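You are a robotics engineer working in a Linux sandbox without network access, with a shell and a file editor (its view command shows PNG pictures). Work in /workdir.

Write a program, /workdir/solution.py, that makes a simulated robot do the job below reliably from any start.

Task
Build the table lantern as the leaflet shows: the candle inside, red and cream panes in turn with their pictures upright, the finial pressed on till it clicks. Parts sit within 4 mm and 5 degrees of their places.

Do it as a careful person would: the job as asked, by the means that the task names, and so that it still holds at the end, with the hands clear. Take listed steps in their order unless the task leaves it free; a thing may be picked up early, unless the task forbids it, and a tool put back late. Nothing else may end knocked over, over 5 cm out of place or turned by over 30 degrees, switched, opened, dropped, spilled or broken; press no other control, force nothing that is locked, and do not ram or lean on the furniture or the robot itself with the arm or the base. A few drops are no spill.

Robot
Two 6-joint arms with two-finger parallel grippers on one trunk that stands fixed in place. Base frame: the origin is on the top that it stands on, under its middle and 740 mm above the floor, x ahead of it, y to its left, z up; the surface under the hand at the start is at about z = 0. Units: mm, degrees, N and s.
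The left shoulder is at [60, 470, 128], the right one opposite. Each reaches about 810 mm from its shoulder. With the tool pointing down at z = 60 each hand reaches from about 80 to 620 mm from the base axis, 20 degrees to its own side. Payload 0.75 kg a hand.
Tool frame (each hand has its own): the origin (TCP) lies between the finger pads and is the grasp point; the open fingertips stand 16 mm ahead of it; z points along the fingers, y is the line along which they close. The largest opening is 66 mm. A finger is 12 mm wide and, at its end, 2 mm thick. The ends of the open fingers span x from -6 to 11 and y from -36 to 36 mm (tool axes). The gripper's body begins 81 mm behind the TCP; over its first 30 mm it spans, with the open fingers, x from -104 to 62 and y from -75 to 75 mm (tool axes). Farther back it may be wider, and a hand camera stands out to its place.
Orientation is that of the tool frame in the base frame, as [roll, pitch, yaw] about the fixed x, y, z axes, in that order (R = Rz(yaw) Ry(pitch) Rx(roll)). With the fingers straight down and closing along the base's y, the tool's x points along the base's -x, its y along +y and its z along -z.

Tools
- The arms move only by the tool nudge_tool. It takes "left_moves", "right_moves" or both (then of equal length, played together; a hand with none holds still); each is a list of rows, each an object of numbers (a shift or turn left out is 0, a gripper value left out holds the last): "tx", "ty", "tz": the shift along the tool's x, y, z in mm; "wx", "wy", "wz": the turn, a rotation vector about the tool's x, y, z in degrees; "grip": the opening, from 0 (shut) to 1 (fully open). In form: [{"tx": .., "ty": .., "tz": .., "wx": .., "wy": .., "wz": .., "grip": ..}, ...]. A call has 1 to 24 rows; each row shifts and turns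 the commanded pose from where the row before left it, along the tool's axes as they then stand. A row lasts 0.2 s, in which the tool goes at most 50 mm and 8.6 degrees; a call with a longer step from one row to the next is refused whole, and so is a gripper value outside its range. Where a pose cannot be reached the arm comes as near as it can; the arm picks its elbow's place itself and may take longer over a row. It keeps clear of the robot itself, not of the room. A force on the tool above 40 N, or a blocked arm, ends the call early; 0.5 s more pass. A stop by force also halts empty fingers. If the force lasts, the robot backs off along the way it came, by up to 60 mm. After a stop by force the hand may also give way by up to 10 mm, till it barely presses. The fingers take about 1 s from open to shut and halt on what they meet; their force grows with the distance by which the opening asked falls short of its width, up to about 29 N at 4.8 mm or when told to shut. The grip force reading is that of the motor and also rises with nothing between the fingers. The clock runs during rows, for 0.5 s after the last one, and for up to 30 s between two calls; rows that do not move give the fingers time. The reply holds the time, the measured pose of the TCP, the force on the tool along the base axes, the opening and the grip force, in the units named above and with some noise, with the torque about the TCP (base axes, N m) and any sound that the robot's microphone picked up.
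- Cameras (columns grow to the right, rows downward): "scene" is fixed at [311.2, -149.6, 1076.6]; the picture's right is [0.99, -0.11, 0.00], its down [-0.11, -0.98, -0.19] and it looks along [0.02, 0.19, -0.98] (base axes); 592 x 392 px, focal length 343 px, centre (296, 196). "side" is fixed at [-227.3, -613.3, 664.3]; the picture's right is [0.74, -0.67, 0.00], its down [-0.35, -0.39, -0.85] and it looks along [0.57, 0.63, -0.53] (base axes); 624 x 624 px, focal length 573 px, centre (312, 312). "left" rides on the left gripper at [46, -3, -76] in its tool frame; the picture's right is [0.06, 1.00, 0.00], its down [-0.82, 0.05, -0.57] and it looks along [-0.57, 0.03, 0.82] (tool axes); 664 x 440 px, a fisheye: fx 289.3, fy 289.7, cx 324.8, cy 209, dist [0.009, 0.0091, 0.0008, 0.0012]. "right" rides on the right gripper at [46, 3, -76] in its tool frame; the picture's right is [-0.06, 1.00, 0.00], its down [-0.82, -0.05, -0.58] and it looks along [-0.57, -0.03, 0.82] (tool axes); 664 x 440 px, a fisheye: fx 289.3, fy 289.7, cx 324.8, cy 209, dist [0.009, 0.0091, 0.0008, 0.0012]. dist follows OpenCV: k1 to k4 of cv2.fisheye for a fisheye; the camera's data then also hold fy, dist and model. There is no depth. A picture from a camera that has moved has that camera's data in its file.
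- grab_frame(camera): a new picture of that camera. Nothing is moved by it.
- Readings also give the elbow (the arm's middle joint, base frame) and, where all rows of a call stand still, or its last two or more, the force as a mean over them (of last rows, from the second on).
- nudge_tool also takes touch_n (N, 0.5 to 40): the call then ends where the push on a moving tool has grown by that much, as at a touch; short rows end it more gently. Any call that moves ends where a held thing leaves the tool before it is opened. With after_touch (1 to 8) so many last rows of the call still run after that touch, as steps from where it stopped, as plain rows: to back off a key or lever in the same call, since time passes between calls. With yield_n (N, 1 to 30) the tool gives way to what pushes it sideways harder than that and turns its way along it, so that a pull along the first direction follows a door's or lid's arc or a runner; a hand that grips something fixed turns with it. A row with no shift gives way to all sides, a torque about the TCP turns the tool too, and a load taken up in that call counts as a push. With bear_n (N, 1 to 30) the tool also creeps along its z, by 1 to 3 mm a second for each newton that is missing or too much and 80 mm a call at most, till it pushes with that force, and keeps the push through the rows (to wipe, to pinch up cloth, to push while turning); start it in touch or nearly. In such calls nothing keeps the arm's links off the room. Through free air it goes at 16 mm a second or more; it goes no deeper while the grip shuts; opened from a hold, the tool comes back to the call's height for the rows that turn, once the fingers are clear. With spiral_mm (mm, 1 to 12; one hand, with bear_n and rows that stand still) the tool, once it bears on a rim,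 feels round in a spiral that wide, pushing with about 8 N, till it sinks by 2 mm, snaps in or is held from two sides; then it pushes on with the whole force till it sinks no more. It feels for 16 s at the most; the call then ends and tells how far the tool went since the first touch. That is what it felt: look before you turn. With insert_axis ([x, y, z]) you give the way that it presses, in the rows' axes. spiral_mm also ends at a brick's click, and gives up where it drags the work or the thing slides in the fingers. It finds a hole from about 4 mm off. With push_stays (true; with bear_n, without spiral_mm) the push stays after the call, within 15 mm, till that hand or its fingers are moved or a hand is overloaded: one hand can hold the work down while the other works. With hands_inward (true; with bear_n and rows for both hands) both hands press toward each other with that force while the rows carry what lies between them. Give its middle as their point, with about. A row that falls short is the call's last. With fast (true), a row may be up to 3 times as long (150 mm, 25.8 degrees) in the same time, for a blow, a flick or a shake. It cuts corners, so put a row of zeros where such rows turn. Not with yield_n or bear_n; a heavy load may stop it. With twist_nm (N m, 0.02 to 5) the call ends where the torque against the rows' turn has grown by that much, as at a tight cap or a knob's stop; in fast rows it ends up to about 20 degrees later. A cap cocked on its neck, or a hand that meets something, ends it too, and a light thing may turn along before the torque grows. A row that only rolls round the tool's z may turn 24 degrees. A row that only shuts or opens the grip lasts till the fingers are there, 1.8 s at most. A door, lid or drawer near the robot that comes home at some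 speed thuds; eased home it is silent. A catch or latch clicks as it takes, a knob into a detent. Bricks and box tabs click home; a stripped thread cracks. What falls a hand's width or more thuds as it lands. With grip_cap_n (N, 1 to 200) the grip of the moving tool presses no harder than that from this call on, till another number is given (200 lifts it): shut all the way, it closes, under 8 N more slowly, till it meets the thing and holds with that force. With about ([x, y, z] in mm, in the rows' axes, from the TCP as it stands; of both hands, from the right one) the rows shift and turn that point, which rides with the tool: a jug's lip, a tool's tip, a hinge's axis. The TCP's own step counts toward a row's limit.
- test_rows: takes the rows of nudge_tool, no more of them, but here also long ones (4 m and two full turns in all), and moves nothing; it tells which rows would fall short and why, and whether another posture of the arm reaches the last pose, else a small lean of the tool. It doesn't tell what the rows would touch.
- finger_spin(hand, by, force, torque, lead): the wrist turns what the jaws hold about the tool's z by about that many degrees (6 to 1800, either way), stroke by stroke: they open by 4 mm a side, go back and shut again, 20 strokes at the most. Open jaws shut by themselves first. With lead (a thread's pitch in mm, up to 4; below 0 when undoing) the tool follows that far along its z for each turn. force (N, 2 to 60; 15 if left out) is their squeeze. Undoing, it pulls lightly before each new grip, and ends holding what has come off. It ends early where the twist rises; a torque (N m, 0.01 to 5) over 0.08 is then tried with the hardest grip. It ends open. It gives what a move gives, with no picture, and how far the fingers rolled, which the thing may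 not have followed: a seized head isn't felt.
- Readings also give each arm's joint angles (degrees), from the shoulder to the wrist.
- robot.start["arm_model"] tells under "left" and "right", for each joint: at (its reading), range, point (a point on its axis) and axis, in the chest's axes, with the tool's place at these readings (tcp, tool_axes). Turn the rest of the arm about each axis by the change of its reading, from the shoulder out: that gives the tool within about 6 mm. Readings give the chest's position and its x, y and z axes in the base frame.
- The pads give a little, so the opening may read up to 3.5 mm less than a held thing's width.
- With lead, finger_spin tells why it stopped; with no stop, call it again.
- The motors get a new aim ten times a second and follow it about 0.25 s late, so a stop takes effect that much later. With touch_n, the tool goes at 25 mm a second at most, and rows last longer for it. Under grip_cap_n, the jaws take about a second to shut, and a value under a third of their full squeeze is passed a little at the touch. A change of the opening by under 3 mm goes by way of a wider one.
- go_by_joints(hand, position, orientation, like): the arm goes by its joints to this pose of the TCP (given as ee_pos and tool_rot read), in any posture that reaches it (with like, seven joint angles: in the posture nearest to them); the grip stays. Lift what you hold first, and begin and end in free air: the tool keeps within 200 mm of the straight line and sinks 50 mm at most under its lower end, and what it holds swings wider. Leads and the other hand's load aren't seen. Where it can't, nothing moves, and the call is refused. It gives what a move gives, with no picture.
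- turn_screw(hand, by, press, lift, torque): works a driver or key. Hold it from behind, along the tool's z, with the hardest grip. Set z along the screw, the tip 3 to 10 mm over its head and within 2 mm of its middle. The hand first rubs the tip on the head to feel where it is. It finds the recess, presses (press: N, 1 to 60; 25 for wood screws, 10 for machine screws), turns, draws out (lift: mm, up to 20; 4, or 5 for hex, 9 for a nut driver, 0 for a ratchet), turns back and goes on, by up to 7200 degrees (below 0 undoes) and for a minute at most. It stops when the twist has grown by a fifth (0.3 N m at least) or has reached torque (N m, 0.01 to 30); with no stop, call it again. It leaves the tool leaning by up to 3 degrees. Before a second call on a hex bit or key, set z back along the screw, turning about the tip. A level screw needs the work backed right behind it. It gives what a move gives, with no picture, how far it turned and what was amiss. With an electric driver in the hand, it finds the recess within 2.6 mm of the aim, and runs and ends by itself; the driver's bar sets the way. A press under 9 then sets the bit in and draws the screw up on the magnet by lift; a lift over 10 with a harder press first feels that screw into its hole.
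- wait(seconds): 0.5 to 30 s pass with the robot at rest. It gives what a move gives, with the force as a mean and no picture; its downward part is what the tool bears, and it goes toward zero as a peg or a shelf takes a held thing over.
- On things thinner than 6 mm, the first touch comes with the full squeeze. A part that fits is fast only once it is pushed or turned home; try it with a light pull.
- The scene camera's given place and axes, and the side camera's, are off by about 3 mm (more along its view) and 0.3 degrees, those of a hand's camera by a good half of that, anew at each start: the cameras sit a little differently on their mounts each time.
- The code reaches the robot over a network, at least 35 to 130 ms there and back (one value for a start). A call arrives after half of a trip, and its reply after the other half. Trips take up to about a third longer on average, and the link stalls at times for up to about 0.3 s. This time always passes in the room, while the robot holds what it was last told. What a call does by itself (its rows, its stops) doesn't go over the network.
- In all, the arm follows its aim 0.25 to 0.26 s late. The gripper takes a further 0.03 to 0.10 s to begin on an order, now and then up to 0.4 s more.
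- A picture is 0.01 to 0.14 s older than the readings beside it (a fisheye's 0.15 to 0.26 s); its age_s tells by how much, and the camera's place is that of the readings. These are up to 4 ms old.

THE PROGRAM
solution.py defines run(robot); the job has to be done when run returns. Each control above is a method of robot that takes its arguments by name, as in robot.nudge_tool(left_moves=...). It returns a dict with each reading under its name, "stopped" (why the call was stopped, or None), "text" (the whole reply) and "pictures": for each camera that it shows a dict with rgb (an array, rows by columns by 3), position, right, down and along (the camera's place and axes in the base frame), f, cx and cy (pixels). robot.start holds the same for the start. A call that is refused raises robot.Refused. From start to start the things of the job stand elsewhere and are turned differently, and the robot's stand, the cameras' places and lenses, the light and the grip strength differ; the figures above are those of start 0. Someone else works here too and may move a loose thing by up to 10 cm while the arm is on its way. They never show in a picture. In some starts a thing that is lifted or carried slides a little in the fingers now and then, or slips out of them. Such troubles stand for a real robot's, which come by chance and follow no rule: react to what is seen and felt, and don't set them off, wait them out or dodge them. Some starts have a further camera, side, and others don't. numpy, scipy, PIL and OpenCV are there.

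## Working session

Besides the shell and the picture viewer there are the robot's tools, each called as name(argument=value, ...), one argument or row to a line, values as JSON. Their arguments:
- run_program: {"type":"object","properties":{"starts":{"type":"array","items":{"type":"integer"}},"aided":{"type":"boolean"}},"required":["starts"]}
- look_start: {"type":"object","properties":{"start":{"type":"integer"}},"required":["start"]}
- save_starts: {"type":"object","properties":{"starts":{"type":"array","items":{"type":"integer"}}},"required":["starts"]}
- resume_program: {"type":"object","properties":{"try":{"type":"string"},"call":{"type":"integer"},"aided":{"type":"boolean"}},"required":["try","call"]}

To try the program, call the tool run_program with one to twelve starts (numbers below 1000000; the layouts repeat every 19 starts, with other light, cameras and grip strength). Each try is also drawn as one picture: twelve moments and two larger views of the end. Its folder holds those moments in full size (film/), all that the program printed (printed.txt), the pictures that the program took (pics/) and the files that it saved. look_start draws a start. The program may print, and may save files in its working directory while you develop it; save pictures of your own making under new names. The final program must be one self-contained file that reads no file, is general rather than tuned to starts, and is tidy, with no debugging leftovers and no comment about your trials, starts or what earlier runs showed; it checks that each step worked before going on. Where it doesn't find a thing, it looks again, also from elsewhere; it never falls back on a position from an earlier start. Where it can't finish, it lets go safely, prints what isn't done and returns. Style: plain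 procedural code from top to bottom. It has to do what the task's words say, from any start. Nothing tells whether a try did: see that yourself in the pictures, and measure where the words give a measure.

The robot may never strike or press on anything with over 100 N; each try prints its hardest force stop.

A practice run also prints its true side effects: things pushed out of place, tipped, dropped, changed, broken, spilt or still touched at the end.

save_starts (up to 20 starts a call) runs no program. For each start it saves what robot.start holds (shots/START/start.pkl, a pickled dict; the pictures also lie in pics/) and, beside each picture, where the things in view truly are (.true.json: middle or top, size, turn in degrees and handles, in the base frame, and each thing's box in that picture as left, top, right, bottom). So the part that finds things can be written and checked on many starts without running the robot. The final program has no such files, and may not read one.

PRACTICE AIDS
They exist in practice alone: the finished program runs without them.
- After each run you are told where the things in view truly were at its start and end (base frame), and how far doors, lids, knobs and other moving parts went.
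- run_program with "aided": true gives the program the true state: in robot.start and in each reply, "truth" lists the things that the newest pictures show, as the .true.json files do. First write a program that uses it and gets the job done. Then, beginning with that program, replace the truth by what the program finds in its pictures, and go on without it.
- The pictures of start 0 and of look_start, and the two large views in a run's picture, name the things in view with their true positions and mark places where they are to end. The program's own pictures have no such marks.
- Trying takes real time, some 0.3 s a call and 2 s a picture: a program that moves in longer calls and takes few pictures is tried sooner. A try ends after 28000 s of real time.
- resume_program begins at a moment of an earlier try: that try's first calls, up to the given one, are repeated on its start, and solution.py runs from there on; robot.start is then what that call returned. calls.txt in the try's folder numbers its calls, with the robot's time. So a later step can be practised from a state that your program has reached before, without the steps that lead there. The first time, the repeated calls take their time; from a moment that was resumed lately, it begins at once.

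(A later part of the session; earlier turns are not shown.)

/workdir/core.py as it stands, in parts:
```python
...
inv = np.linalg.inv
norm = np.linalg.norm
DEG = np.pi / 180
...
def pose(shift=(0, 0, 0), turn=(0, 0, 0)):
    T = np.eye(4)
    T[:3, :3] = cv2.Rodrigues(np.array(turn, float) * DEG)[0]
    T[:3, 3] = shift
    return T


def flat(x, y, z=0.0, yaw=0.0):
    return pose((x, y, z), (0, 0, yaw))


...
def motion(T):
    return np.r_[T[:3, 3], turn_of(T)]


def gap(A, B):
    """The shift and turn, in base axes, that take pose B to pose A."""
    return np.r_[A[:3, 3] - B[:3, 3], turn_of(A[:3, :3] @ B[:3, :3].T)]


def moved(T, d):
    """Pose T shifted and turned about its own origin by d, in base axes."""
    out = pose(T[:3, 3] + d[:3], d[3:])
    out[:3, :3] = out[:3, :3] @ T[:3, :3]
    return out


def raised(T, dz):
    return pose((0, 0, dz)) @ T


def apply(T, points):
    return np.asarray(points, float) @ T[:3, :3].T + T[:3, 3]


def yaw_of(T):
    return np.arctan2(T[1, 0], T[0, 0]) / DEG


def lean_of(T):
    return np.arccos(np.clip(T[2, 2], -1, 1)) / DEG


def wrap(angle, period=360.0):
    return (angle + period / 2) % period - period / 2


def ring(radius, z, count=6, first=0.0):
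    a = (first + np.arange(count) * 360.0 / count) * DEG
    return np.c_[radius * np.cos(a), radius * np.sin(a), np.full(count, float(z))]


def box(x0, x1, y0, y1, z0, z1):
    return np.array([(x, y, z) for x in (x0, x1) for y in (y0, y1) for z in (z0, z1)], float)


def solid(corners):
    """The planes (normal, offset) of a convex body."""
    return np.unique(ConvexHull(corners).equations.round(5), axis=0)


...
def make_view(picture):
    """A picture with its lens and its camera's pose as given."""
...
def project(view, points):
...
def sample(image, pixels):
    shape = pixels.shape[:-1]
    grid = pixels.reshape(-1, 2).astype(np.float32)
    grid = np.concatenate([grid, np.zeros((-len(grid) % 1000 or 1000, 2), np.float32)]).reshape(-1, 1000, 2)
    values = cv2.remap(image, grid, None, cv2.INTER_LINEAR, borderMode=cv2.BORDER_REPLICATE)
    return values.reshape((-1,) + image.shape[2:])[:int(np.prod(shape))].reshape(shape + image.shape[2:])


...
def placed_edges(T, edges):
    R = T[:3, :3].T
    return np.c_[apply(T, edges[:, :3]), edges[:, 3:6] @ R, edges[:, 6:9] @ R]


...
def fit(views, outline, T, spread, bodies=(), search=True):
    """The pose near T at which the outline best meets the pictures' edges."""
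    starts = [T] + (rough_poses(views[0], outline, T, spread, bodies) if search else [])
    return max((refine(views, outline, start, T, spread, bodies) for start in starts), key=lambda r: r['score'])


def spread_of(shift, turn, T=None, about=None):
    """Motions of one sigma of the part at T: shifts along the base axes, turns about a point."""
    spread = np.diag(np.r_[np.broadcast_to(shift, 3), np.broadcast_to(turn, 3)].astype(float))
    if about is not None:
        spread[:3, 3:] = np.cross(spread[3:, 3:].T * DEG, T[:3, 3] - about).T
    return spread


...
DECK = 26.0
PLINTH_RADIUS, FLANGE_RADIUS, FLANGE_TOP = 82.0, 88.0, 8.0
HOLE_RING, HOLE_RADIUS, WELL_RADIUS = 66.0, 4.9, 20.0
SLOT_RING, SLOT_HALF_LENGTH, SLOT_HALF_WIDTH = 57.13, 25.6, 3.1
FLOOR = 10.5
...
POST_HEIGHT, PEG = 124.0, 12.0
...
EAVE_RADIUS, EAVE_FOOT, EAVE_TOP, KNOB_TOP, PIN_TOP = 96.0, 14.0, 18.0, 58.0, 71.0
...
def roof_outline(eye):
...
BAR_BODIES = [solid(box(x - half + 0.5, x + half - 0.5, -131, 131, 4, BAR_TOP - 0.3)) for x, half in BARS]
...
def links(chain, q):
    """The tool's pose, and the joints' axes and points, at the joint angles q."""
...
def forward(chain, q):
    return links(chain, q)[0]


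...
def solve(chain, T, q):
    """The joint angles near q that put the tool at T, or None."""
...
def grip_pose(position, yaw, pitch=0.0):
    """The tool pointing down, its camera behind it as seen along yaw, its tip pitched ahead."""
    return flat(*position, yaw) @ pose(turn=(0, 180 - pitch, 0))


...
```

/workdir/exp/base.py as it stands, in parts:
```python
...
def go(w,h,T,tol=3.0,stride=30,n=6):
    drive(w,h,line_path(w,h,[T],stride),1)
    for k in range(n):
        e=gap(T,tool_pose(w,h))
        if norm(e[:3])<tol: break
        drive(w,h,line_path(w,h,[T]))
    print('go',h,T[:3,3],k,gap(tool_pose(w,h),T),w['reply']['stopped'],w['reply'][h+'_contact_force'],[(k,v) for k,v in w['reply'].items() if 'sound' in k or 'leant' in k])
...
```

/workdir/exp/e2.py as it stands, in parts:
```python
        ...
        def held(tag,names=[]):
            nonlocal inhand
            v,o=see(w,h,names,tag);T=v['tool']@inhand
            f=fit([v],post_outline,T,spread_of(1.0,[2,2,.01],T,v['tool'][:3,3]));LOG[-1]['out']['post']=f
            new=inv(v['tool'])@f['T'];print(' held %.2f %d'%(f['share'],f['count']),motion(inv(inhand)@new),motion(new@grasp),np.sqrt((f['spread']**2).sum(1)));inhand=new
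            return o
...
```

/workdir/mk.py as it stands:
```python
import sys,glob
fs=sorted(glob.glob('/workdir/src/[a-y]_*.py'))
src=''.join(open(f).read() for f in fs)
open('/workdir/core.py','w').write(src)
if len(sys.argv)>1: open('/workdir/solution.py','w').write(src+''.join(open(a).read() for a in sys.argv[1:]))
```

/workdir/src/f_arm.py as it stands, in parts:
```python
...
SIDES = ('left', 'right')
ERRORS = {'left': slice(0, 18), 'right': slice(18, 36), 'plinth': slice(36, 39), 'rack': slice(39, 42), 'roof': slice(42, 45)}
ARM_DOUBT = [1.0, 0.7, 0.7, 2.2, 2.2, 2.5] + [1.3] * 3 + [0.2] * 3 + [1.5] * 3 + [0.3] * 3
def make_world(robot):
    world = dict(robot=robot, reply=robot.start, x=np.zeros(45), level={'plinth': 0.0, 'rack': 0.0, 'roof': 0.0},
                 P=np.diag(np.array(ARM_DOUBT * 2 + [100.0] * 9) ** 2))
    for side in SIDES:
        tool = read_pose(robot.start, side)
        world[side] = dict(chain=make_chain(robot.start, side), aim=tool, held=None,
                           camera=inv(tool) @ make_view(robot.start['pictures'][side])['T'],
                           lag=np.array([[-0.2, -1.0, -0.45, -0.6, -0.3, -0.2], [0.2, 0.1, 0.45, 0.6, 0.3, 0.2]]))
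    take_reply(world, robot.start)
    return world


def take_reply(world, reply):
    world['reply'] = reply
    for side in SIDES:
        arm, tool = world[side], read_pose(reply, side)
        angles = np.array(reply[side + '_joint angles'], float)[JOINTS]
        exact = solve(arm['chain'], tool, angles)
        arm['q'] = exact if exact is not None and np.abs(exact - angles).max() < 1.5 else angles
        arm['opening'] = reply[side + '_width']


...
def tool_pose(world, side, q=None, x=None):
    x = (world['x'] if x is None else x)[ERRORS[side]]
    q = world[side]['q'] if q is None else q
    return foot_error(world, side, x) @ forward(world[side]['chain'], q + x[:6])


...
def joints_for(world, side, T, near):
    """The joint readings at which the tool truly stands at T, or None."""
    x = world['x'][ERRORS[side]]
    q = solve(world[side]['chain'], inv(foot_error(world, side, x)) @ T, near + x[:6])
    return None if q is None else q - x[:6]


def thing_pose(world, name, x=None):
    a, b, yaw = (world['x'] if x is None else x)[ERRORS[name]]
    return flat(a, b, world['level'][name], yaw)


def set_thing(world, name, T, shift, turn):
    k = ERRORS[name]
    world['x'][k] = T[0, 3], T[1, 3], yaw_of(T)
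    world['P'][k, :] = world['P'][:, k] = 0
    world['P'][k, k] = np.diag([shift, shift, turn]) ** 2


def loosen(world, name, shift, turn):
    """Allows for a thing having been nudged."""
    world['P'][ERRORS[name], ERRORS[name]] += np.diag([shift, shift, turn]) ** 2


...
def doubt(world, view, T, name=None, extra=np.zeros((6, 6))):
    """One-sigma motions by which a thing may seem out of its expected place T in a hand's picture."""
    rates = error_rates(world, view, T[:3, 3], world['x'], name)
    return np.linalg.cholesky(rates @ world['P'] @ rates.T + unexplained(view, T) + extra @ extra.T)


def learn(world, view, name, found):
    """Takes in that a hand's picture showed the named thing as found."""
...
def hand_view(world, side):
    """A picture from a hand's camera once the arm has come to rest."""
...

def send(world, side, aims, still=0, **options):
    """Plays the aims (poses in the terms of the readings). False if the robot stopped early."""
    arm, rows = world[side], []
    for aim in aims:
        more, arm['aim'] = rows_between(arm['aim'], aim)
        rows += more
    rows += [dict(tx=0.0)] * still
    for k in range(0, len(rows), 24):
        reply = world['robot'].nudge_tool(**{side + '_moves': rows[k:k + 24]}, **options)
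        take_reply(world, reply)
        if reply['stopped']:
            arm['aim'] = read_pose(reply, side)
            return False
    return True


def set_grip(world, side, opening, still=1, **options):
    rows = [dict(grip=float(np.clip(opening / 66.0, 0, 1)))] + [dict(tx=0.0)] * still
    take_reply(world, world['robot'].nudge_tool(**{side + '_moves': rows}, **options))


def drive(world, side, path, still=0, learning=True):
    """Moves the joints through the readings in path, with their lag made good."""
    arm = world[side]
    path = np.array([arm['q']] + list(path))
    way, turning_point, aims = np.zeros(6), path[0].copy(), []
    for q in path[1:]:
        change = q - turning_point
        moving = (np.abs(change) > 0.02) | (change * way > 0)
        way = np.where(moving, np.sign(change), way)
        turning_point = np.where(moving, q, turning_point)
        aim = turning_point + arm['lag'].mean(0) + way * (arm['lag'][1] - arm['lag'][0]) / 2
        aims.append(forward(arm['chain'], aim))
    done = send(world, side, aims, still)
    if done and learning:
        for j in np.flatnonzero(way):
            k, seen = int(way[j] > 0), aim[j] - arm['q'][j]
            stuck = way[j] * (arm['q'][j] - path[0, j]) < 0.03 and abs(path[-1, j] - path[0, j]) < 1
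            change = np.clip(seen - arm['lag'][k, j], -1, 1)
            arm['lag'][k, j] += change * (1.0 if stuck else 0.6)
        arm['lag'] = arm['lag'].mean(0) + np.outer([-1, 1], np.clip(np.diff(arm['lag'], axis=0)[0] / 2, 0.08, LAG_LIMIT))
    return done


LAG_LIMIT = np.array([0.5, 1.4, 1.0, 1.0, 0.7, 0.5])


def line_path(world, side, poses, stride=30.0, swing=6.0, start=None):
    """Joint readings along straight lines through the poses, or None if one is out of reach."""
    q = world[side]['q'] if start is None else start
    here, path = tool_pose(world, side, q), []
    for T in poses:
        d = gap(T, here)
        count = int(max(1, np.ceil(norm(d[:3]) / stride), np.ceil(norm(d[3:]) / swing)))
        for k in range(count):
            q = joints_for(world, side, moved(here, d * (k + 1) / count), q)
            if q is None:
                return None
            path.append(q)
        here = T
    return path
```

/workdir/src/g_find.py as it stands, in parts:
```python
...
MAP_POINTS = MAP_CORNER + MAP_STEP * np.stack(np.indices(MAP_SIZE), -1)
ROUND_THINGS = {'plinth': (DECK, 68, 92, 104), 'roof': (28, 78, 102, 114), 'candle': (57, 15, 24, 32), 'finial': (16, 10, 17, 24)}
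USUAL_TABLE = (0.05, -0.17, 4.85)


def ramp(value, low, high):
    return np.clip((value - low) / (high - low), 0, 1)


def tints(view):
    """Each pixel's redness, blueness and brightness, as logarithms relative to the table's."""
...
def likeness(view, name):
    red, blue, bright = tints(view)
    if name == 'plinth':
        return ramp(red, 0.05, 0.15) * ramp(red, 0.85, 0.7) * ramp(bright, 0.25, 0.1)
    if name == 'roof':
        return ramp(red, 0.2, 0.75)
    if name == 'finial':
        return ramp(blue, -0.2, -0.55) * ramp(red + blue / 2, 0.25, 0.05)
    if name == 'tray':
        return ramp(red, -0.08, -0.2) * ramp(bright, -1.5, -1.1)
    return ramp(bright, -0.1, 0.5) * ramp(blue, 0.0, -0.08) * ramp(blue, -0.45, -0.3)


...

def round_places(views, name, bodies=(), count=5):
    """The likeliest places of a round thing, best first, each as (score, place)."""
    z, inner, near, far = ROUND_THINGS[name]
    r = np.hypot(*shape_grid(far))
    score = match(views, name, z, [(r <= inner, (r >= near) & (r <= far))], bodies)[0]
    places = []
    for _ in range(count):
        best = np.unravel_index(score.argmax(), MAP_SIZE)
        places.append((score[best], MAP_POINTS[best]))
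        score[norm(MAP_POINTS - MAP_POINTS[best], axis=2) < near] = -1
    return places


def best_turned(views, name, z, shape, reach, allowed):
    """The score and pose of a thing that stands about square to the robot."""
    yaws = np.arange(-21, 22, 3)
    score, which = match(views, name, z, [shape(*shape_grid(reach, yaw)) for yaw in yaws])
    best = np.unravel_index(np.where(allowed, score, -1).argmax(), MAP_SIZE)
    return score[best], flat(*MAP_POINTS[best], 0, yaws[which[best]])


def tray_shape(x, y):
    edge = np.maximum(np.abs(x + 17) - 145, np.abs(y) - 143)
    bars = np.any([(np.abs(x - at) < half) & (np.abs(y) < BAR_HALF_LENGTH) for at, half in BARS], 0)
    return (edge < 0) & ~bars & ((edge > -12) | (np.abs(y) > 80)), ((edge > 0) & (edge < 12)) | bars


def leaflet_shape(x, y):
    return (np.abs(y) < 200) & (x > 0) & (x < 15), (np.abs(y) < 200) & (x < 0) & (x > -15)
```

```bash
cd /workdir; python3 - <<'E'
s=open('src/g_find.py').read()
s=s.replace("{'plinth': (DECK, 68, 92, 104), 'roof': (28, 78, 102, 114),","{'plinth': (20, 78, 86, 100), 'roof': (26, 84, 92, 106),")
s=s.replace("""    return ramp(bright, -0.1, 0.5) * ramp(blue, 0.0""","""    if name == 'leaflet':
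        return ramp(bright, -0.1, 0.5)
    return ramp(bright, -0.1, 0.5) * ramp(blue, 0.0""")
s=s.replace('''def tray_shape(x, y):
    edge = np.maximum(np.abs(x + 17) - 145, np.abs(y) - 143)
''','''def tray_shape(x, y):
    edge = np.maximum(np.abs(x) - TRAY[0], np.abs(y) - TRAY[1])
    return (edge < 0) & (edge > -12), (edge > 0) & (edge < 12)


def rack_shape(x, y):
    edge = np.maximum(np.abs(x - RACK_TRAY_SHIFT) - RACK_TRAY[0], np.abs(y) - RACK_TRAY[1])
''')
s=s.replace("USUAL_TABLE = (0.05, -0.17, 4.85)\n","USUAL_TABLE = (0.05, -0.17, 4.85)\nTRAY, RACK_TRAY, RACK_TRAY_SHIFT, TRAY_FLOOR, TRAY_RIM = (145, 135), (145, 143), -15, 5.0, 13.0\n")
open('src/g_find.py','w').write(s)

s=open('src/f_arm.py').read()
s=s.replace("""    world = dict(robot=robot, reply=robot.start, x=np.zeros(45), level={'plinth': 0.0, 'rack': 0.0, 'roof': 0.0},
                 P=np.diag(np.array(ARM_DOUBT * 2 + [100.0] * 9) ** 2))""","""    world = dict(robot=robot, x=np.zeros(45), P=np.diag(np.array(ARM_DOUBT * 2 + [100.0] * 9) ** 2),
                 level={'plinth': 0.0, 'rack': 0.0, 'roof': TRAY_FLOOR}, known=set(), parts=[], tray=None, leaflet=None,
                 outline={'plinth': plinth_outline, 'rack': rack_outline, 'roof': roof_outline}, sounds='')""")
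s=s.replace("aim=tool, held=None,","aim=tool, way=np.zeros(6), calibrated=False,")
s=s.replace("""    world['reply'] = reply
""","""    world['reply'] = reply
    world['sounds'] += str(reply.get('heard', ''))
""")
s=s.replace("""    world['P'][k, k] = np.diag([shift, shift, turn]) ** 2
""","""    world['P'][k, k] = np.diag([shift, shift, turn]) ** 2
    world['known'].add(name)
""")
a=s.index("def drive(");b=s.index("def line_path(")
s=s[:a]+'''def drive(world, side, path, learning=True):
    """Moves the joints through the readings in path, with their lag made good."""
    arm = world[side]
    path = np.array([arm['q']] + list(path))
    way, turning_point, aims = np.zeros(6), path[0].copy(), []
    for q in path[1:]:
        change = q - turning_point
        moving = (np.abs(change) > 0.02) | (change * way > 0)
        way = np.where(moving, np.sign(change), way)
        turning_point = np.where(moving, q, turning_point)
        aim = turning_point + arm['lag'].mean(0) + way * (arm['lag'][1] - arm['lag'][0]) / 2
        aims.append(forward(arm['chain'], aim))
    arm['way'] = way
    if not send(world, side, aims):
        return False
    if learning and np.abs(path[-1] - arm['q']).max() > 4:
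        arm['aim'] = forward(arm['chain'], arm['q'] + aim - path[-1])
        return False
    for j in np.flatnonzero(way) if learning else []:
        k = int(way[j] > 0)
        stuck = way[j] * (arm['q'][j] - path[0, j]) < 0.03 and len(path) == 2
        arm['lag'][k, j] += np.clip(aim[j] - arm['q'][j] - arm['lag'][k, j], -1, 1) * (1.0 if stuck else 0.7)
    arm['lag'] = arm['lag'].mean(0) + np.outer([-1, 1], np.clip((arm['lag'][1] - arm['lag'][0]) / 2, 0.08, LAG_LIMIT))
    return True


def go_on(world, side, path):
    """Carries the last move on through the path. No joint turns back, so that its lag stays the same."""
    arm = world[side]
    aim = solve(arm['chain'], arm['aim'], arm['q'])
    changes = np.array(path) - arm['q']
    changes[(changes * arm['way'] < 0) & (np.abs(changes[-1]) < 0.2)] = 0
    return send(world, side, [forward(arm['chain'], aim + change) for change in changes])


'''+s[b:]
s=s.replace("""

def send(world, side, aims, still=0, **options):""","""
LAG_LIMIT = np.array([0.5, 1.4, 1.0, 1.0, 0.7, 0.5])


def send(world, side, aims):""")
s=s.replace("""    rows += [dict(tx=0.0)] * still
    for k in range(0, len(rows), 24):
        reply = world['robot'].nudge_tool(**{side + '_moves': rows[k:k + 24]}, **options)""","""    for k in range(0, len(rows), 24):
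        reply = world['robot'].nudge_tool(**{side + '_moves': rows[k:k + 24]})""")
s=s.replace("""def set_grip(world, side, opening, still=1, **options):
    rows = [dict(grip=float(np.clip(opening / 66.0, 0, 1)))] + [dict(tx=0.0)] * still
    take_reply(world, world['robot'].nudge_tool(**{side + '_moves': rows}, **options))""","""def set_grip(world, side, opening):
    rows = [dict(grip=float(np.clip(opening / 66.0, 0, 1))), dict(tx=0.0), dict(tx=0.0)]
    take_reply(world, world['robot'].nudge_tool(**{side + '_moves': rows}))""")
open('src/f_arm.py','w').write(s)
E
cat > src/h_room.py <<'E'
# ---------------------------------------------------------------- the parts and the room around them
# A part has a pose, 'at', in a frame: that of a large thing, of a hand, or of the table (None).

def column(radius, z0, z1, count=10):
    return np.r_[ring(radius, z0, count), ring(radius, z1, count)]


def make_kind(outline, hulls, turns, grip, pitches, widths, depths, play):
    """turns: how many turns about its axis leave it alike. grip: where the tool holds it.
    widths: the opening to take it, while it is held, and to let it go.
    depths: how far it goes into its seat, and how far the hand takes it. play: its room in the seat."""
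    return dict(outline=outline, bodies=[solid(hull) for hull in hulls], skin=np.concatenate(hulls),
                turns=np.arange(turns) * 360.0 / turns, grip=grip, pitches=pitches, play=play,
                **dict(zip(('open', 'width', 'let go'), widths)), depth=depths[0], carried=depths[1])


KINDS = {
    'candle': make_kind(candle_outline, [column(18.8, 0, 57), column(3, 57, 74, 5)],
                        24, (0, 0, 48), (10, 20, 30), (62, 36.3, 50), (16.0, 15.0), 1.3),
    'pane': make_kind(pane_outline, [np.concatenate([box(-2.3, 2.3, -y, y, 0, 112.8) for y in (8, 24.8)])],
                      2, (0, 0, 112), (20, 25, 15, 30), (62, 48.4, 55), (15.5, 11.0), 0.9),
    'post': make_kind(post_outline, [column(6.2, PEG, POST_HEIGHT - PEG), column(3, 0, POST_HEIGHT, 5)],
                      24, (-2, 0, 124.5), (20, 28), (30, 11.7, 22), (12.0, 7.5), 2.2),
    'roof': make_kind(roof_outline, [np.concatenate([ring(r, 0, 18) for r in (25, 50, 71)] + [column(82, 0, 14, 6)]),
                                     np.r_[column(95, 14, 17, 6), ring(82, 14, 6, 30), ring(24, 39)], column(16.5, 39, 57.7)],
                      6, (0, 0, 62), (10, 20), (60, 33.3, 50), (12.0, 12.0), 2.5),
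    'finial': make_kind(finial_outline, [column(12.5, 0, 15), column(7, 15, 36, 6)],
                        24, (0, 0, 21), (10, 20, 0, 30), (42, 23.5, 36), (13.0, 13.0), 1.2)}

ROOF_LEVEL = 126.0
CANDLE_SEAT, ROOF_SEAT, FINIAL_SEAT = flat(0, 0, 10), flat(0, 0, ROOF_LEVEL), flat(0, 0, ROOF_LEVEL + KNOB_TOP)
PANE_SEATS = [flat(0, 0, FLOOR, 30 + 60 * k) @ flat(SLOT_RING, 0) for k in range(6)]
POST_SEATS = [flat(0, 0, DECK - PEG, 60 * k) @ flat(HOLE_RING, 0) for k in range(6)]
RACKED_PANES = [flat(x, y, 5) for x in (0, 90) for y in (-90, 0, 90)]
RACKED_POSTS = [flat(-105, y, 7) for y in np.arange(-112.5, 113, 45)]

PLINTH_BODIES = [solid(column(PLINTH_RADIUS - 0.3, 0, DECK - 0.3, 6)), solid(column(FLANGE_RADIUS, 0, FLANGE_TOP, 6))]
TABLE_BODY = solid(box(-400, 900, -900, 900, -50, 0))
TRUNK_BODIES = [solid(column(58, 0, 110)), solid(column(34, 0, 900))]
LEAFLET_BODY = solid([(x, y, z) for y in (-230, 230) for x, z in ((-4, 0), (160, 285), (160, 0))])
WALL_BODIES = [solid(box(370, 500, -1200, 500, 0, 900)), solid(box(-800, 500, 380, 500, 0, 900))]


def rim_bodies(half_x, half_y):
    return [solid(box(*sorted((s * half_x, s * (half_x - 6))), -half_y, half_y, 0, TRAY_RIM)) for s in (1, -1)] \
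        + [solid(box(-half_x, half_x, *sorted((s * half_y, s * (half_y - 6))), 0, TRAY_RIM)) for s in (1, -1)]


TRAY_BODIES, RACK_TRAY_BODIES = rim_bodies(*TRAY), rim_bodies(*RACK_TRAY)


def add_part(world, name, kind, frame, at):
    part = dict(KINDS[kind], name=name, kind=kind, frame=frame, at=at, found=True, seated=False)
    world['parts'].append(part)
    return part


def part_named(world, name):
    return next(part for part in world['parts'] if part['name'] == name)


def held_part(world, side):
    return next((part for part in world['parts'] if part['frame'] == side), None)


def frame_pose(world, frame):
    if frame is None:
        return np.eye(4)
    return tool_pose(world, frame) if frame in SIDES else thing_pose(world, frame)


def part_pose(world, part):
    return frame_pose(world, part['frame']) @ part['at']


def work_bodies(world, without=(), held=False):
    """The things on the table, as (planes, pose)."""
    bodies = []
    if 'plinth' in world['known']:
        bodies += [(body, thing_pose(world, 'plinth')) for body in PLINTH_BODIES]
    if 'rack' in world['known']:
        bodies += [(body, thing_pose(world, 'rack')) for body in BAR_BODIES]
    for part in world['parts']:
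        if part['found'] and part['name'] not in without and (held or part['frame'] not in SIDES):
            bodies += [(body, part_pose(world, part)) for body in part['bodies']]
    return bodies


def tray_bodies(world):
    bodies = [] if world['tray'] is None else [(body, world['tray']) for body in TRAY_BODIES]
    if 'rack' in world['known']:
        bodies += [(body, thing_pose(world, 'rack') @ flat(RACK_TRAY_SHIFT, 0)) for body in RACK_TRAY_BODIES]
    return bodies


def wall_bodies(world):
    """The robot's trunk, the leaflet, and the walls of the corner in which the rack stands."""
    bodies = [(body, np.eye(4)) for body in TRUNK_BODIES]
    if world['leaflet'] is not None:
        bodies.append((LEAFLET_BODY, world['leaflet']))
    if 'rack' in world['known']:
        bodies += [(body, thing_pose(world, 'rack')) for body in WALL_BODIES]
    return bodies


def stacked(bodies):
    """All the bodies' planes in base axes, as one array."""
    planes = [planes @ inv(T) for planes, T in bodies] or [np.array([[0, 0, 0, 1e3]])]
    most = max(map(len, planes))
    return np.array([np.resize(some, (most, 4)) for some in planes], np.float32)


def distances(stack, points):
    """How far each point is from the nearest body, or a little less."""
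    lifted = np.c_[points, np.ones(len(points))].astype(np.float32)
    return (stack.reshape(-1, 4) @ lifted.T).reshape(stack.shape[:2] + (-1,)).max(1).min(0)


def slab_points(x0, x1, y0, y1, levels):
    x, y = np.linspace(x0, x1, int((x1 - x0) / 12) + 2), np.linspace(y0, y1, int((y1 - y0) / 12) + 2)
    return [(a, b, z) for z in levels for a in x for b in y if z == levels[0] or a in x[[0, -1]] or b in y[[0, -1]]]


HAND_POINTS = np.array(slab_points(-40, 40, -75, 75, (-81, -125)) + slab_points(-104, 62, -28, 28, (-81, -135)))
FINGER_POINTS = np.array([(x * half, y * thick, z) for z, half, thick in (
    (17, 8, 3), (8, 10, 7), (-4, 12, 12), (-18, 15, 18), (-32, 18, 24), (-50, 29, 30), (-70, 29, 45))
    for x in (-1, 0, 1) for y in (0, 1)])
LIMB_RADIUS, WRIST_LENGTH = 40.0, 200.0


def finger_points(opening):
    one = FINGER_POINTS + (0, opening / 2, 0)
    return np.r_[one, one * (1, -1, 1)]


def limb_points(world, side, q):
    joints = links(world[side]['chain'], q)[2]
    return np.r_[np.linspace(joints[1], joints[2], 4)[2:], np.linspace(joints[2], joints[4], 8)[1:], joints[5:]]


def arm_bodies(world, side):
    """Rough bodies of an arm, for what it hides from the scene camera."""
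    joints = links(world[side]['chain'], world[side]['q'])[2]
    lump = box(-35, 35, -35, 35, -35, 35)
    return [(solid(np.r_[lump + joints[a], lump + joints[b]]), np.eye(4)) for a, b in ((1, 2), (2, 4), (4, 5))] \
        + [(solid(np.r_[HAND_POINTS, finger_points(66)]), tool_pose(world, side))]


E
cat > src/i_plan.py <<'E'
# ---------------------------------------------------------------- choosing postures and ways

MARGIN = 16.0
JOINT_ROOM, JOINT_EASE = np.array([5, 5, 27, 5, 3, 8]), np.array([20, 20, 25, 20, 15, 60])


class Trouble(Exception):
    """A step went wrong."""


def shoulder_of(world, side):
    return world[side]['chain']['points'][1]


def bearing_of(vector):
    return np.arctan2(vector[1], vector[0]) / DEG


def joint_cost(world, side, q):
    """Grows as joints near their limits or the arm is stretched; infinite where that is too near."""
    if q is None:
        return np.inf
    limits = world[side]['chain']['range']
    room = np.minimum(q - limits[:, 0], limits[:, 1] - q) - JOINT_ROOM
    if (room < 0).any() or q[4] < 15:
        return np.inf
    return (np.maximum(1 - room / JOINT_EASE, 0) ** 2).sum() + (q[3] / 60) ** 2


def joints_at(world, side, T):
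    """The readings for a tool pose with the elbow up and the wrist bent down, or None."""
    wrist = apply(T, (0, 0, -WRIST_LENGTH)) - shoulder_of(world, side)
    if norm(wrist) > 605:
        return None
    base, bend = -bearing_of(wrist), 2 * np.arccos(norm(wrist) / 606) / DEG
    slope = np.arcsin(wrist[2] / norm(wrist)) / DEG - bend / 2
    guess = [base, 79 - slope - bend, bend + 11, 0, 80 + slope, wrap(yaw_of(T) + 180 + base)]
    return joints_for(world, side, T, np.array(guess))


def surroundings(world, without=(), more=()):
    return dict(work=stacked(work_bodies(world, without) + tray_bodies(world) + list(more)), walls=stacked(wall_bodies(world)))


def room_for(around, points, radius=0.0):
    """The room that these points have. The walls' bodies have the margin in them already."""
    return min(distances(around['work'], points).min(), distances(around['walls'], points).min() + MARGIN) - radius


def arm_room(world, side, q, around):
    return min(room_for(around, apply(tool_pose(world, side, q), HAND_POINTS)),
               room_for(around, limb_points(world, side, q), LIMB_RADIUS))


def stance_cost(world, side, T, lift, around, opening=None):
    """How awkward it is to have the tool at T and to rise straight up from there."""
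    cost = 0.0
    for height, weight in ((lift, 0.5), (0, 1.0)):
        q = joints_at(world, side, raised(T, height))
        cost += weight * joint_cost(world, side, q)
        room = arm_room(world, side, q, around) if cost < np.inf else 0.0
        if room < MARGIN:
            return np.inf
        cost += weight * max(1 - (room - MARGIN) / 25, 0) ** 2
    if opening is not None:
        room = room_for(around, apply(T, finger_points(opening)))
        cost += 2 * max(1 - room / 14, 0) ** 2 if room > -4 else np.inf
    return cost


def easiest(world, side, poses, lift, around, opening=None):
    """The cost and the number of the least awkward of these poses of the tool."""
    costs = [stance_cost(world, side, T, lift, around, opening) for T in poses]
    return min(costs), int(np.argmin(costs))


def joint_line(world, side, a, b):
    count = max(norm(tool_pose(world, side, a)[:3, 3] - tool_pose(world, side, b)[:3, 3]) / 36, np.abs(b - a).max() / 6.5)
    return list(np.linspace(a, b, int(count) + 2)[1:])


def moving_room(world, side, q, around):
    """The room of the arm with its fingers and what they hold."""
    points, part = finger_points(world[side]['opening']), held_part(world, side)
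    if part:
        points = np.r_[points, apply(part['at'], part['skin'])]
    points = apply(tool_pose(world, side, q), points)
    return min(arm_room(world, side, q, around), room_for(around, points), points[:, 2].min() - TRAY_FLOOR)


def ways_up(world, side, q, around):
    """Paths straight up from q that end in free air. Beyond its reach the arm swings up from the shoulder."""
    path, ways, room = [q], [], moving_room(world, side, q, around)
    for _ in range(20):
        if room >= MARGIN:
            ways.append(list(path))
        higher = joints_for(world, side, raised(tool_pose(world, side, path[-1]), 12), path[-1])
        straight = joint_cost(world, side, higher) < np.inf
        if not straight:
            higher = path[-1] - (0, 1.5, 0, 0, 0, 0)
        before, room = room, moving_room(world, side, higher, around)
        if len(ways) == 12 or (not straight and room < min(before - 1, MARGIN)):
            break
        path.append(higher)
    return ways


def route(world, side, start, goal, around):
    """A clear path of joint readings: up, across and down. None if there is none."""
    ups, downs = ways_up(world, side, start, around), ways_up(world, side, goal, around)
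    pairs = [(up, down) for up in ups[::2] + ups[-1:] for down in downs[::2] + downs[-1:]]
    for up, down in sorted(pairs, key=lambda pair: len(pair[0]) + len(pair[1]) + 0.1 * abs(len(pair[0]) - len(pair[1]))):
        across = joint_line(world, side, up[-1], down[-1])
        fine = np.linspace(up[-1], down[-1], 2 * len(across) + 1)[1:-1]
        if all(moving_room(world, side, q, around) >= MARGIN - 4 for q in fine):
            corner = [up[-1]] * 2 * (len(up) > 1)
            return up[1:2] + up[2:-1:2] + corner + across + down[:0:-2] + down[1:2] + [goal]
    return None


def park_pose(world, side):
    return grip_pose(shoulder_of(world, side) + (210, 0, 140), 0, 10)


def move(world, side, path, learning=True, mover=None):
    """Follows a path, and makes sure that the arm got through and still has what it held."""
    done = mover(world, side, path) if mover else drive(world, side, path, learning)
    part = held_part(world, side)
    if part and world[side]['opening'] < 0.7 * part['width']:
        part.update(frame=None, at=part_pose(world, part), found=False)
        raise Trouble('the %s slipped out of the fingers' % part['name'])
    if not done:
        raise Trouble('the %s arm was held up (%s)' % (side, world['reply']['stopped'] or 'it fell short'))


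def travel(world, side, T):
    """Takes the tool to T, over and around all that is known."""
    goal, around = joints_at(world, side, T), surroundings(world)
    if goal is None:
        raise Trouble('the %s arm cannot reach there' % side)
    path = route(world, side, world[side]['q'], goal, around)
    for y in (0.5, 1.0) if path is None else ():
        via = joints_at(world, side, grip_pose((280, y * shoulder_of(world, side)[1], 300), 0, 20))
        halves = route(world, side, world[side]['q'], via, around), route(world, side, via, goal, around)
        if path is None and None not in halves:
            path = halves[0] + halves[1]
    if path is None:
        raise Trouble('the %s arm has no clear way' % side)
    move(world, side, path)


def straight(world, side, T, stride=12.0, learning=True, mover=None):
    path = line_path(world, side, [T], stride)
    if path is None:
        raise Trouble('the %s arm cannot reach there' % side)
    move(world, side, path, learning, mover)


def rise(world, side, height, stride=8.0):
    straight(world, side, raised(tool_pose(world, side), height), stride)


SLACK = np.array([0.15, 0.15, 0.2, 0.3, 0.25, 0.25])


def settle(world, side, T, tolerance, point=(0, 0, 0), tries=5):
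    """Comes down onto T again and again till the point of the tool is well placed.
    Each time all joints back off first, so that they arrive with the same lag."""
    q = joints_for(world, side, T, world[side]['q'])
    above = None if q is None else joints_for(world, side, raised(T, 8), q)
    if above is None:
        raise Trouble('the %s arm cannot reach there' % side)
    back = above + np.sign(above - q) * SLACK
    for k in range(tries):
        move(world, side, [back, back, (back + q) / 2, q])
        miss = apply(tool_pose(world, side), point) - apply(T, point)
        if norm(miss * (1, 1, 0.3)) < tolerance * (1 + 0.15 * k):
            break


def park(world, side):
    if norm(tool_pose(world, side)[:3, 3] - park_pose(world, side)[:3, 3]) > 40:
        travel(world, side, park_pose(world, side))


def other(side):
    return SIDES[1 - SIDES.index(side)]


E
cat > src/j_look.py <<'E'
# ---------------------------------------------------------------- looking

def scene_view(world):
    view = make_view(world['robot'].grab_frame(camera='scene')['pictures']['scene'])
    view['blocks'] = arm_bodies(world, 'left') + arm_bodies(world, 'right')
    return view


def viewing_pose(world, side, target, swing=0.0, distance=150.0):
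    """The cost and the pose for looking at a point, from about swing degrees off the arm's own direction."""
    around, ahead = surroundings(world), bearing_of(target - shoulder_of(world, side)) + swing
    best = np.inf, None
    for extra, far, pitch, turn in sorted(((far / 60 + abs(pitch - 15) / 40 + abs(turn) / 60, far, pitch, turn)
                                           for far in (0, 45, 90, 140) for pitch in (0, 15, 30, 45) for turn in range(-120, 121, 30))):
        if extra < best[0]:
            T = grip_pose(target, ahead + turn, pitch) @ pose((0, 0, -distance - far))
            cost = extra + stance_cost(world, side, T, 0, around)
            spare = 0 if world[side]['calibrated'] else 25
            if cost < best[0] and moving_room(world, side, joints_at(world, side, T), around) > MARGIN + spare:
                best = cost, T
    return best


def look_at(world, side, target, swing=0.0, distance=150.0):
    T = viewing_pose(world, side, np.array(target, float), swing, distance)[1]
    if T is None:
        raise Trouble('the %s hand cannot get a view there' % side)
    park(world, other(side))
    travel(world, side, T)
    return hand_view(world, side)


def nearest_free_side(world, place):
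    sides = [side for side in SIDES if not held_part(world, side)]
    return min(sides, key=lambda side: norm(shoulder_of(world, side)[:2] - place[:2]))


def see(world, view, name, yaws=(0,)):
    """Fits a large thing's outline in a hand's picture and learns from it. Its pose there, or None."""
    T = thing_pose(world, name)
    bodies = work_bodies(world, ['roof'] * (name != 'rack'), held=True)
    if name == 'plinth' and part_named(world, 'roof')['frame'] != 'plinth':
        bodies = work_bodies(world, held=True)
    spread = 1.5 * doubt(world, view, T, name)
    starts = [T @ flat(0, 0, 0, yaw) for yaw in yaws]
    found = max((fit([view], world['outline'][name], start, spread, bodies) for start in starts), key=lambda r: r['score'])
    if found['share'] < 0.62 or found['count'] < 40:
        return None
    if len(yaws) > 1:
        world['x'][ERRORS[name]][2] = yaw_of(found['T'])
    learn(world, view, name, found)
    return found['T']


def see_part(world, view, part, T, shift, turn, about=None):
    """Fits a part's outline near T in a hand's picture. Its pose there, or None."""
    spread = spread_of(shift, turn, T, about)
    if part['frame'] != view['side']:
        spread = 1.3 * doubt(world, view, T, part['frame'], spread)
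    found = fit([view], part['outline'], T, spread, work_bodies(world, [part['name']], held=True))
    return found['T'] if found['share'] > 0.55 and found['count'] > 20 else None


def taken(world, place, name):
    """Whether something else is known to be at this place."""
    bodies = work_bodies(world, [name]) + wall_bodies(world)[2:]
    if name == 'plinth':
        bodies = [(body, T) for body, T in bodies if norm(T[:2, 3] - thing_pose(world, 'plinth')[:2, 3]) > 70]
    return distances(stacked(bodies), np.array([[*place, z] for z in (6, 16)])).min() < 10 or norm(place) < 55


def level_at(world, place):
    trays = [] if world['tray'] is None else [(world['tray'], TRAY)]
    trays.append((thing_pose(world, 'rack') @ flat(RACK_TRAY_SHIFT, 0), RACK_TRAY))
    return TRAY_FLOOR * any((np.abs(apply(inv(T), (*place, 0))[:2]) < half).all() for T, half in trays)


def confirm(world, name, place):
    """Goes to see whether the thing is at this place, and takes in where exactly."""
    side, part = nearest_free_side(world, place), None if name == 'plinth' else part_named(world, name)
    if name in ERRORS:
        set_thing(world, name, flat(*place), 10, 8)
    else:
        part.update(frame=None, at=flat(*place, level_at(world, place)))
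    if part:
        part['found'] = True
    view = look_at(world, side, (*place, 25), 0, 150 if name in ERRORS else 120)
    if name in ERRORS:
        return see(world, view, name, range(0, 60, 15)) is not None
    for large in ('plinth', 'roof'):
        if large in world['known'] and norm(thing_pose(world, large)[:2, 3] - place) < 200:
            see(world, view, large)
    score, nearer = round_places([view], name, work_bodies(world, [name]), 1, place)[0]
    T = see_part(world, view, part, flat(*nearer, part['at'][2, 3]), (5, 5, 2), (0.5, 0.5, 0.01)) if score > 0.2 else None
    part['found'] = T is not None
    if part['found']:
        part['at'] = flat(*T[:3, 3])
    return part['found']


SEARCH_PLACES = [(110, -130), (110, 130), (60, -290), (260, -120), (380, -60), (300, 90), (220, -330), (400, -260)]


def locate(world, name, views=()):
    """Finds the plinth, the roof, the candle or the finial: from the scene camera, else with the hands' cameras."""
    tried = []
    if name != 'plinth':
        part_named(world, name)['found'] = False
    for place in [None] + SEARCH_PLACES:
        if place is not None:
            views = [look_at(world, nearest_free_side(world, np.array(place)), (*place, 0), 0, 260)]
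        elif not views:
            for side in SIDES:
                park(world, side)
            views = [scene_view(world)]
        places = [at for score, at in round_places(views, name, count=12)
                  if score > 0.25 and not taken(world, at, name) and sum(norm(at - old) < 25 for old in tried) < 2]
        for at in places[:2]:
            tried.append(at)
            if confirm(world, name, at):
                return
            if name != 'plinth':
                part_named(world, name)['found'] = False
    raise Trouble('the %s cannot be found' % name)


def find_rack(world, view):
    """Measures the rack with the left hand's camera, and tells the red panes from the cream ones."""
    for swing, distance in ((30, 230), (0, 260), (60, 260)):
        view = look_at(world, 'left', apply(thing_pose(world, 'rack'), (0, 0, 20)), swing, distance)
        if see(world, view, 'rack') is not None:
            break
    else:
        raise Trouble('the rack cannot be found')
    panes = [part for part in world['parts'] if part['kind'] == 'pane']
    face = np.array([(0, y, z) for y in range(-18, 19, 6) for z in range(70, 105, 6)])
    redness = [np.median(sample(view_tint, project(view, apply(part_pose(world, part), face))))
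               for view_tint in [np.ascontiguousarray(tints(view)[0])] for part in panes]
    for rank, k in enumerate(np.argsort(redness)[::-1]):
        panes[k].update(name='%s pane %d' % ('red' if rank < 3 else 'cream', rank % 3 + 1), red=rank < 3)


def survey(world):
    """Finds everything, and from several views of the plinth how each arm's readings are off."""
    for side in SIDES:
        tool = tool_pose(world, side)
        if tool[2, 3] < 240:
            drive(world, side, joint_line(world, side, world[side]['q'], world[side]['q'] - (0, 8, 0, 0, 0, 0)))
        park(world, side)
    scene = scene_view(world)
    score, rack = best_turned([scene], 'tray', 8, rack_shape, 230, MAP_POINTS[..., 1] > 0)
    if score < 0.3:
        raise Trouble('the rack cannot be found')
    set_thing(world, 'rack', rack, 8, 2.5)
    score, tray = best_turned([scene], 'tray', 8, tray_shape, 220, norm(MAP_POINTS - rack[:2, 3], axis=2) > 250)
    world['tray'] = tray if score > 0.3 else None
    score, leaflet = best_turned([scene], 'leaflet', 8, leaflet_shape, 210, MAP_POINTS[..., 0] > rack[0, 3] + 100)
    world['leaflet'] = leaflet if score > 0.15 else None
    for k, at in enumerate(RACKED_PANES):
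        add_part(world, 'pane %d' % k, 'pane', 'rack', at)
    for k, at in enumerate(RACKED_POSTS):
        add_part(world, 'post %d' % (k + 1), 'post', 'rack', at)
    for name in ('roof', 'candle', 'finial'):
        add_part(world, name, name, 'roof' if name == 'roof' else None, np.eye(4))['found'] = False
    locate(world, 'plinth', [scene])
    for side in ('right', 'left'):
        for swing, distance in ((0, 190), (-55, 150), (55, 140)):
            view = look_at(world, side, apply(thing_pose(world, 'plinth'), (0, 0, DECK)), swing, distance)
            if see(world, view, 'plinth') is None:
                locate(world, 'plinth')
        world[side]['calibrated'] = True
        if side == 'right':
            locate(world, 'roof', [scene])
    find_rack(world, view)
    for name in ('finial', 'candle'):
        locate(world, name, [scene])


E
python3 - <<'E'
s=open('/workdir/src/g_find.py').read()
s=s.replace("def round_places(views, name, bodies=(), count=5):","def round_places(views, name, bodies=(), count=5, about=None):")
s=s.replace("""    places = []
    for _ in range(count):""","""    if about is not None:
        score[norm(MAP_POINTS - about, axis=2) > 30] = -1
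    places = []
    for _ in range(count):""")
open('/workdir/src/g_find.py','w').write(s)
E
cat > src/k_job.py <<'E'
# ---------------------------------------------------------------- taking and placing parts

WALL_TOP = DECK - PEG + POST_HEIGHT


def grasp_of(part, pitch):
    return grip_pose(part['grip'], 0, pitch)


def turned(T, yaw):
    return T @ flat(0, 0, 0, yaw)


def approach_height(part, seat):
    """How far over its seat a part is clear of all that is built."""
    return max(WALL_TOP - seat[2, 3], part['depth']) + MARGIN + 2 if part['kind'] != 'candle' else 50.0


def plan_carry(world, part, goal, lift, more=()):
    """The arm, the grasp, and the part's turns at both ends that make for the easiest carry to a goal."""
    start, around = part_pose(world, part), surroundings(world, [part['name']], more)
    clearing = 130 if part['frame'] == 'rack' else 50
    best = dict(cost=np.inf)
    for side in SIDES:
        for rank, pitch in enumerate(part['pitches']):
            grasp, cost = grasp_of(part, pitch), 0.25 * rank
            if cost < best['cost']:
                first, a = easiest(world, side, [turned(start, yaw) @ grasp for yaw in part['turns']], clearing, around, part['open'])
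                cost += first
            if cost < best['cost']:
                second, b = easiest(world, side, [turned(goal, yaw) @ grasp for yaw in part['turns']], lift, around)
                if cost + second < best['cost']:
                    best = dict(cost=cost + second, side=side, grasp=grasp, first=part['turns'][a], second=part['turns'][b])
    return best


def find_standing(world, view, part):
    """Where a waiting part stands in a hand's picture, or None."""
    if part['frame'] == 'roof':
        return see(world, view, 'roof')
    if part['frame'] is not None:
        see(world, view, part['frame'])
    shift = (3, 3, 1.5) if part['frame'] is None else (1.2, 1.2, 0.7)
    T = see_part(world, view, part, part_pose(world, part), shift, (0.7, 0.7, 1.0 * (part['kind'] == 'pane') + 0.01))
    if T is not None and part['frame'] is None:
        T = flat(*T[:3, 3])
        part['at'] = T
    return T


def take(world, side, part, grasp, turn):
    """Picks up a part, looking at it twice on the way down, and lifts it a little."""
    park(world, other(side))
    set_grip(world, side, part['open'])
    T = part_pose(world, part)
    for height in (70, 30):
        (travel if height > 50 else straight)(world, side, raised(turned(T, turn) @ grasp, height))
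        T = find_standing(world, hand_view(world, side), part)
        if T is None:
            part['found'] = part['frame'] == 'rack'
            raise Trouble('the %s is not where it was' % part['name'])
    T = turned(T, turn)
    straight(world, side, raised(T @ grasp, 10))
    settle(world, side, T @ grasp, 1.0, tries=3)
    set_grip(world, side, 0)
    if abs(world[side]['opening'] - part['width']) > 2.5:
        set_grip(world, side, part['open'])
        rise(world, side, 40)
        raise Trouble('the fingers did not close on the %s as they should' % part['name'])
    part['home'] = part['frame'], inv(frame_pose(world, part['frame'])) @ T
    part.update(frame=side, at=inv(tool_pose(world, side)) @ T)
    part['grasped'] = part['at']
    world['known'].discard(part['name'])
    rise(world, side, 30, 6)


def look_past(world, side, part, frame):
    """Measures in one picture how a part lies in the hand and where the thing is that it goes onto."""
    view = hand_view(world, side)
    base = frame_pose(world, frame)
    if frame is not None and part['kind'] != 'roof':
        loosen(world, frame, 0.2, 0.1)
        base = see(world, view, frame)
        if base is None:
            loosen(world, frame, 6, 4)
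            base = see(world, view, frame)
    spin = 1.5 if len(part['turns']) < 12 else 0.01
    for size in (1, 3):
        T = see_part(world, view, part, view['tool'] @ part['grasped'], size * np.array([1, 1, 2]),
                     size * np.array([2, 2, spin]), view['tool'][:3, 3])
        if T is not None:
            part['at'] = inv(view['tool']) @ T
            break
    return base


def let_go(world, side, part, frame, at):
    set_grip(world, side, part['let go'])
    part.update(frame=frame, at=at)
    rise(world, side, 36)


PECKS = np.r_[np.zeros((2, 3)), ring(1, 0, 6), ring(1.9, 0, 8, 20)]


def lower_into(world, side, part, frame, seat):
    """Brings a held part from above into its seat, trying places close by if it catches on the rim."""
    foot, outward = part['at'][:3, 3], pose(8.0 * (part['kind'] == 'post') * seat[:3, 3] * (1, 1, 0) / HOLE_RING)
    base = frame_pose(world, frame)
    travel(world, side, raised(base @ outward @ seat, approach_height(part, seat)) @ inv(part['at']))
    for height, offset in ((None, None), (part['depth'] + 16, outward)):
        if height:
            straight(world, side, raised(base @ offset @ seat, height) @ inv(part['at']), 20)
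        base = look_past(world, side, part, frame)
        if base is None:
            return False
    for peck in PECKS * part['play']:
        for tolerance in (1.0, 0.4 * part['play']):
            hover = raised(base @ seat @ pose(peck), part['depth'] + 6) @ inv(part['at'])
            miss = apply(tool_pose(world, side), foot) - apply(hover, foot)
            if norm(miss * (1, 1, 0.3)) > tolerance:
                settle(world, side, hover, tolerance, foot)
            if tolerance == 1.0:
                seen = look_past(world, side, part, frame)
                base = base if seen is None else seen
        aim = base @ seat @ pose(peck)
        straight(world, side, raised(aim, part['depth'] - 6.5) @ inv(part['at']), 2.5, mover=go_on)
        if (inv(aim) @ part_pose(world, part))[2, 3] < part['depth'] - 3.5:
            straight(world, side, raised(aim, part['depth'] - part['carried']) @ inv(part['at']), 3, mover=go_on)
            seen = look_past(world, side, part, frame)
            miss = (inv((base if seen is None else seen) @ seat) @ part_pose(world, part))[:3, 3]
            if miss[2] < part['depth'] - 3.5 and norm(miss[:2]) < 4.5:
                return True
        straight(world, side, raised(aim, part['depth'] + 10) @ inv(part['at']), 6, learning=False)
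    raise Trouble('the %s does not go into its place' % part['name'])


def press_home(world, side, part):
    """Presses the finial down till it clicks."""
    for _ in range(6):
        if 'click' in world['sounds']:
            return
        straight(world, side, raised(tool_pose(world, side), -2.5), 1.5, mover=go_on)
    raise Trouble('the finial does not click')


def mount(world, part, seat):
    """Puts one part into its seat on the plinth, and looks whether it sits there."""
    if not part['found']:
        locate(world, part['name'])
    if part['frame'] not in SIDES:
        plan = plan_carry(world, part, thing_pose(world, 'plinth') @ seat, approach_height(part, seat))
        if plan['cost'] == np.inf:
            raise Trouble('neither arm can carry the %s to its place' % part['name'])
        if part['kind'] == 'roof':
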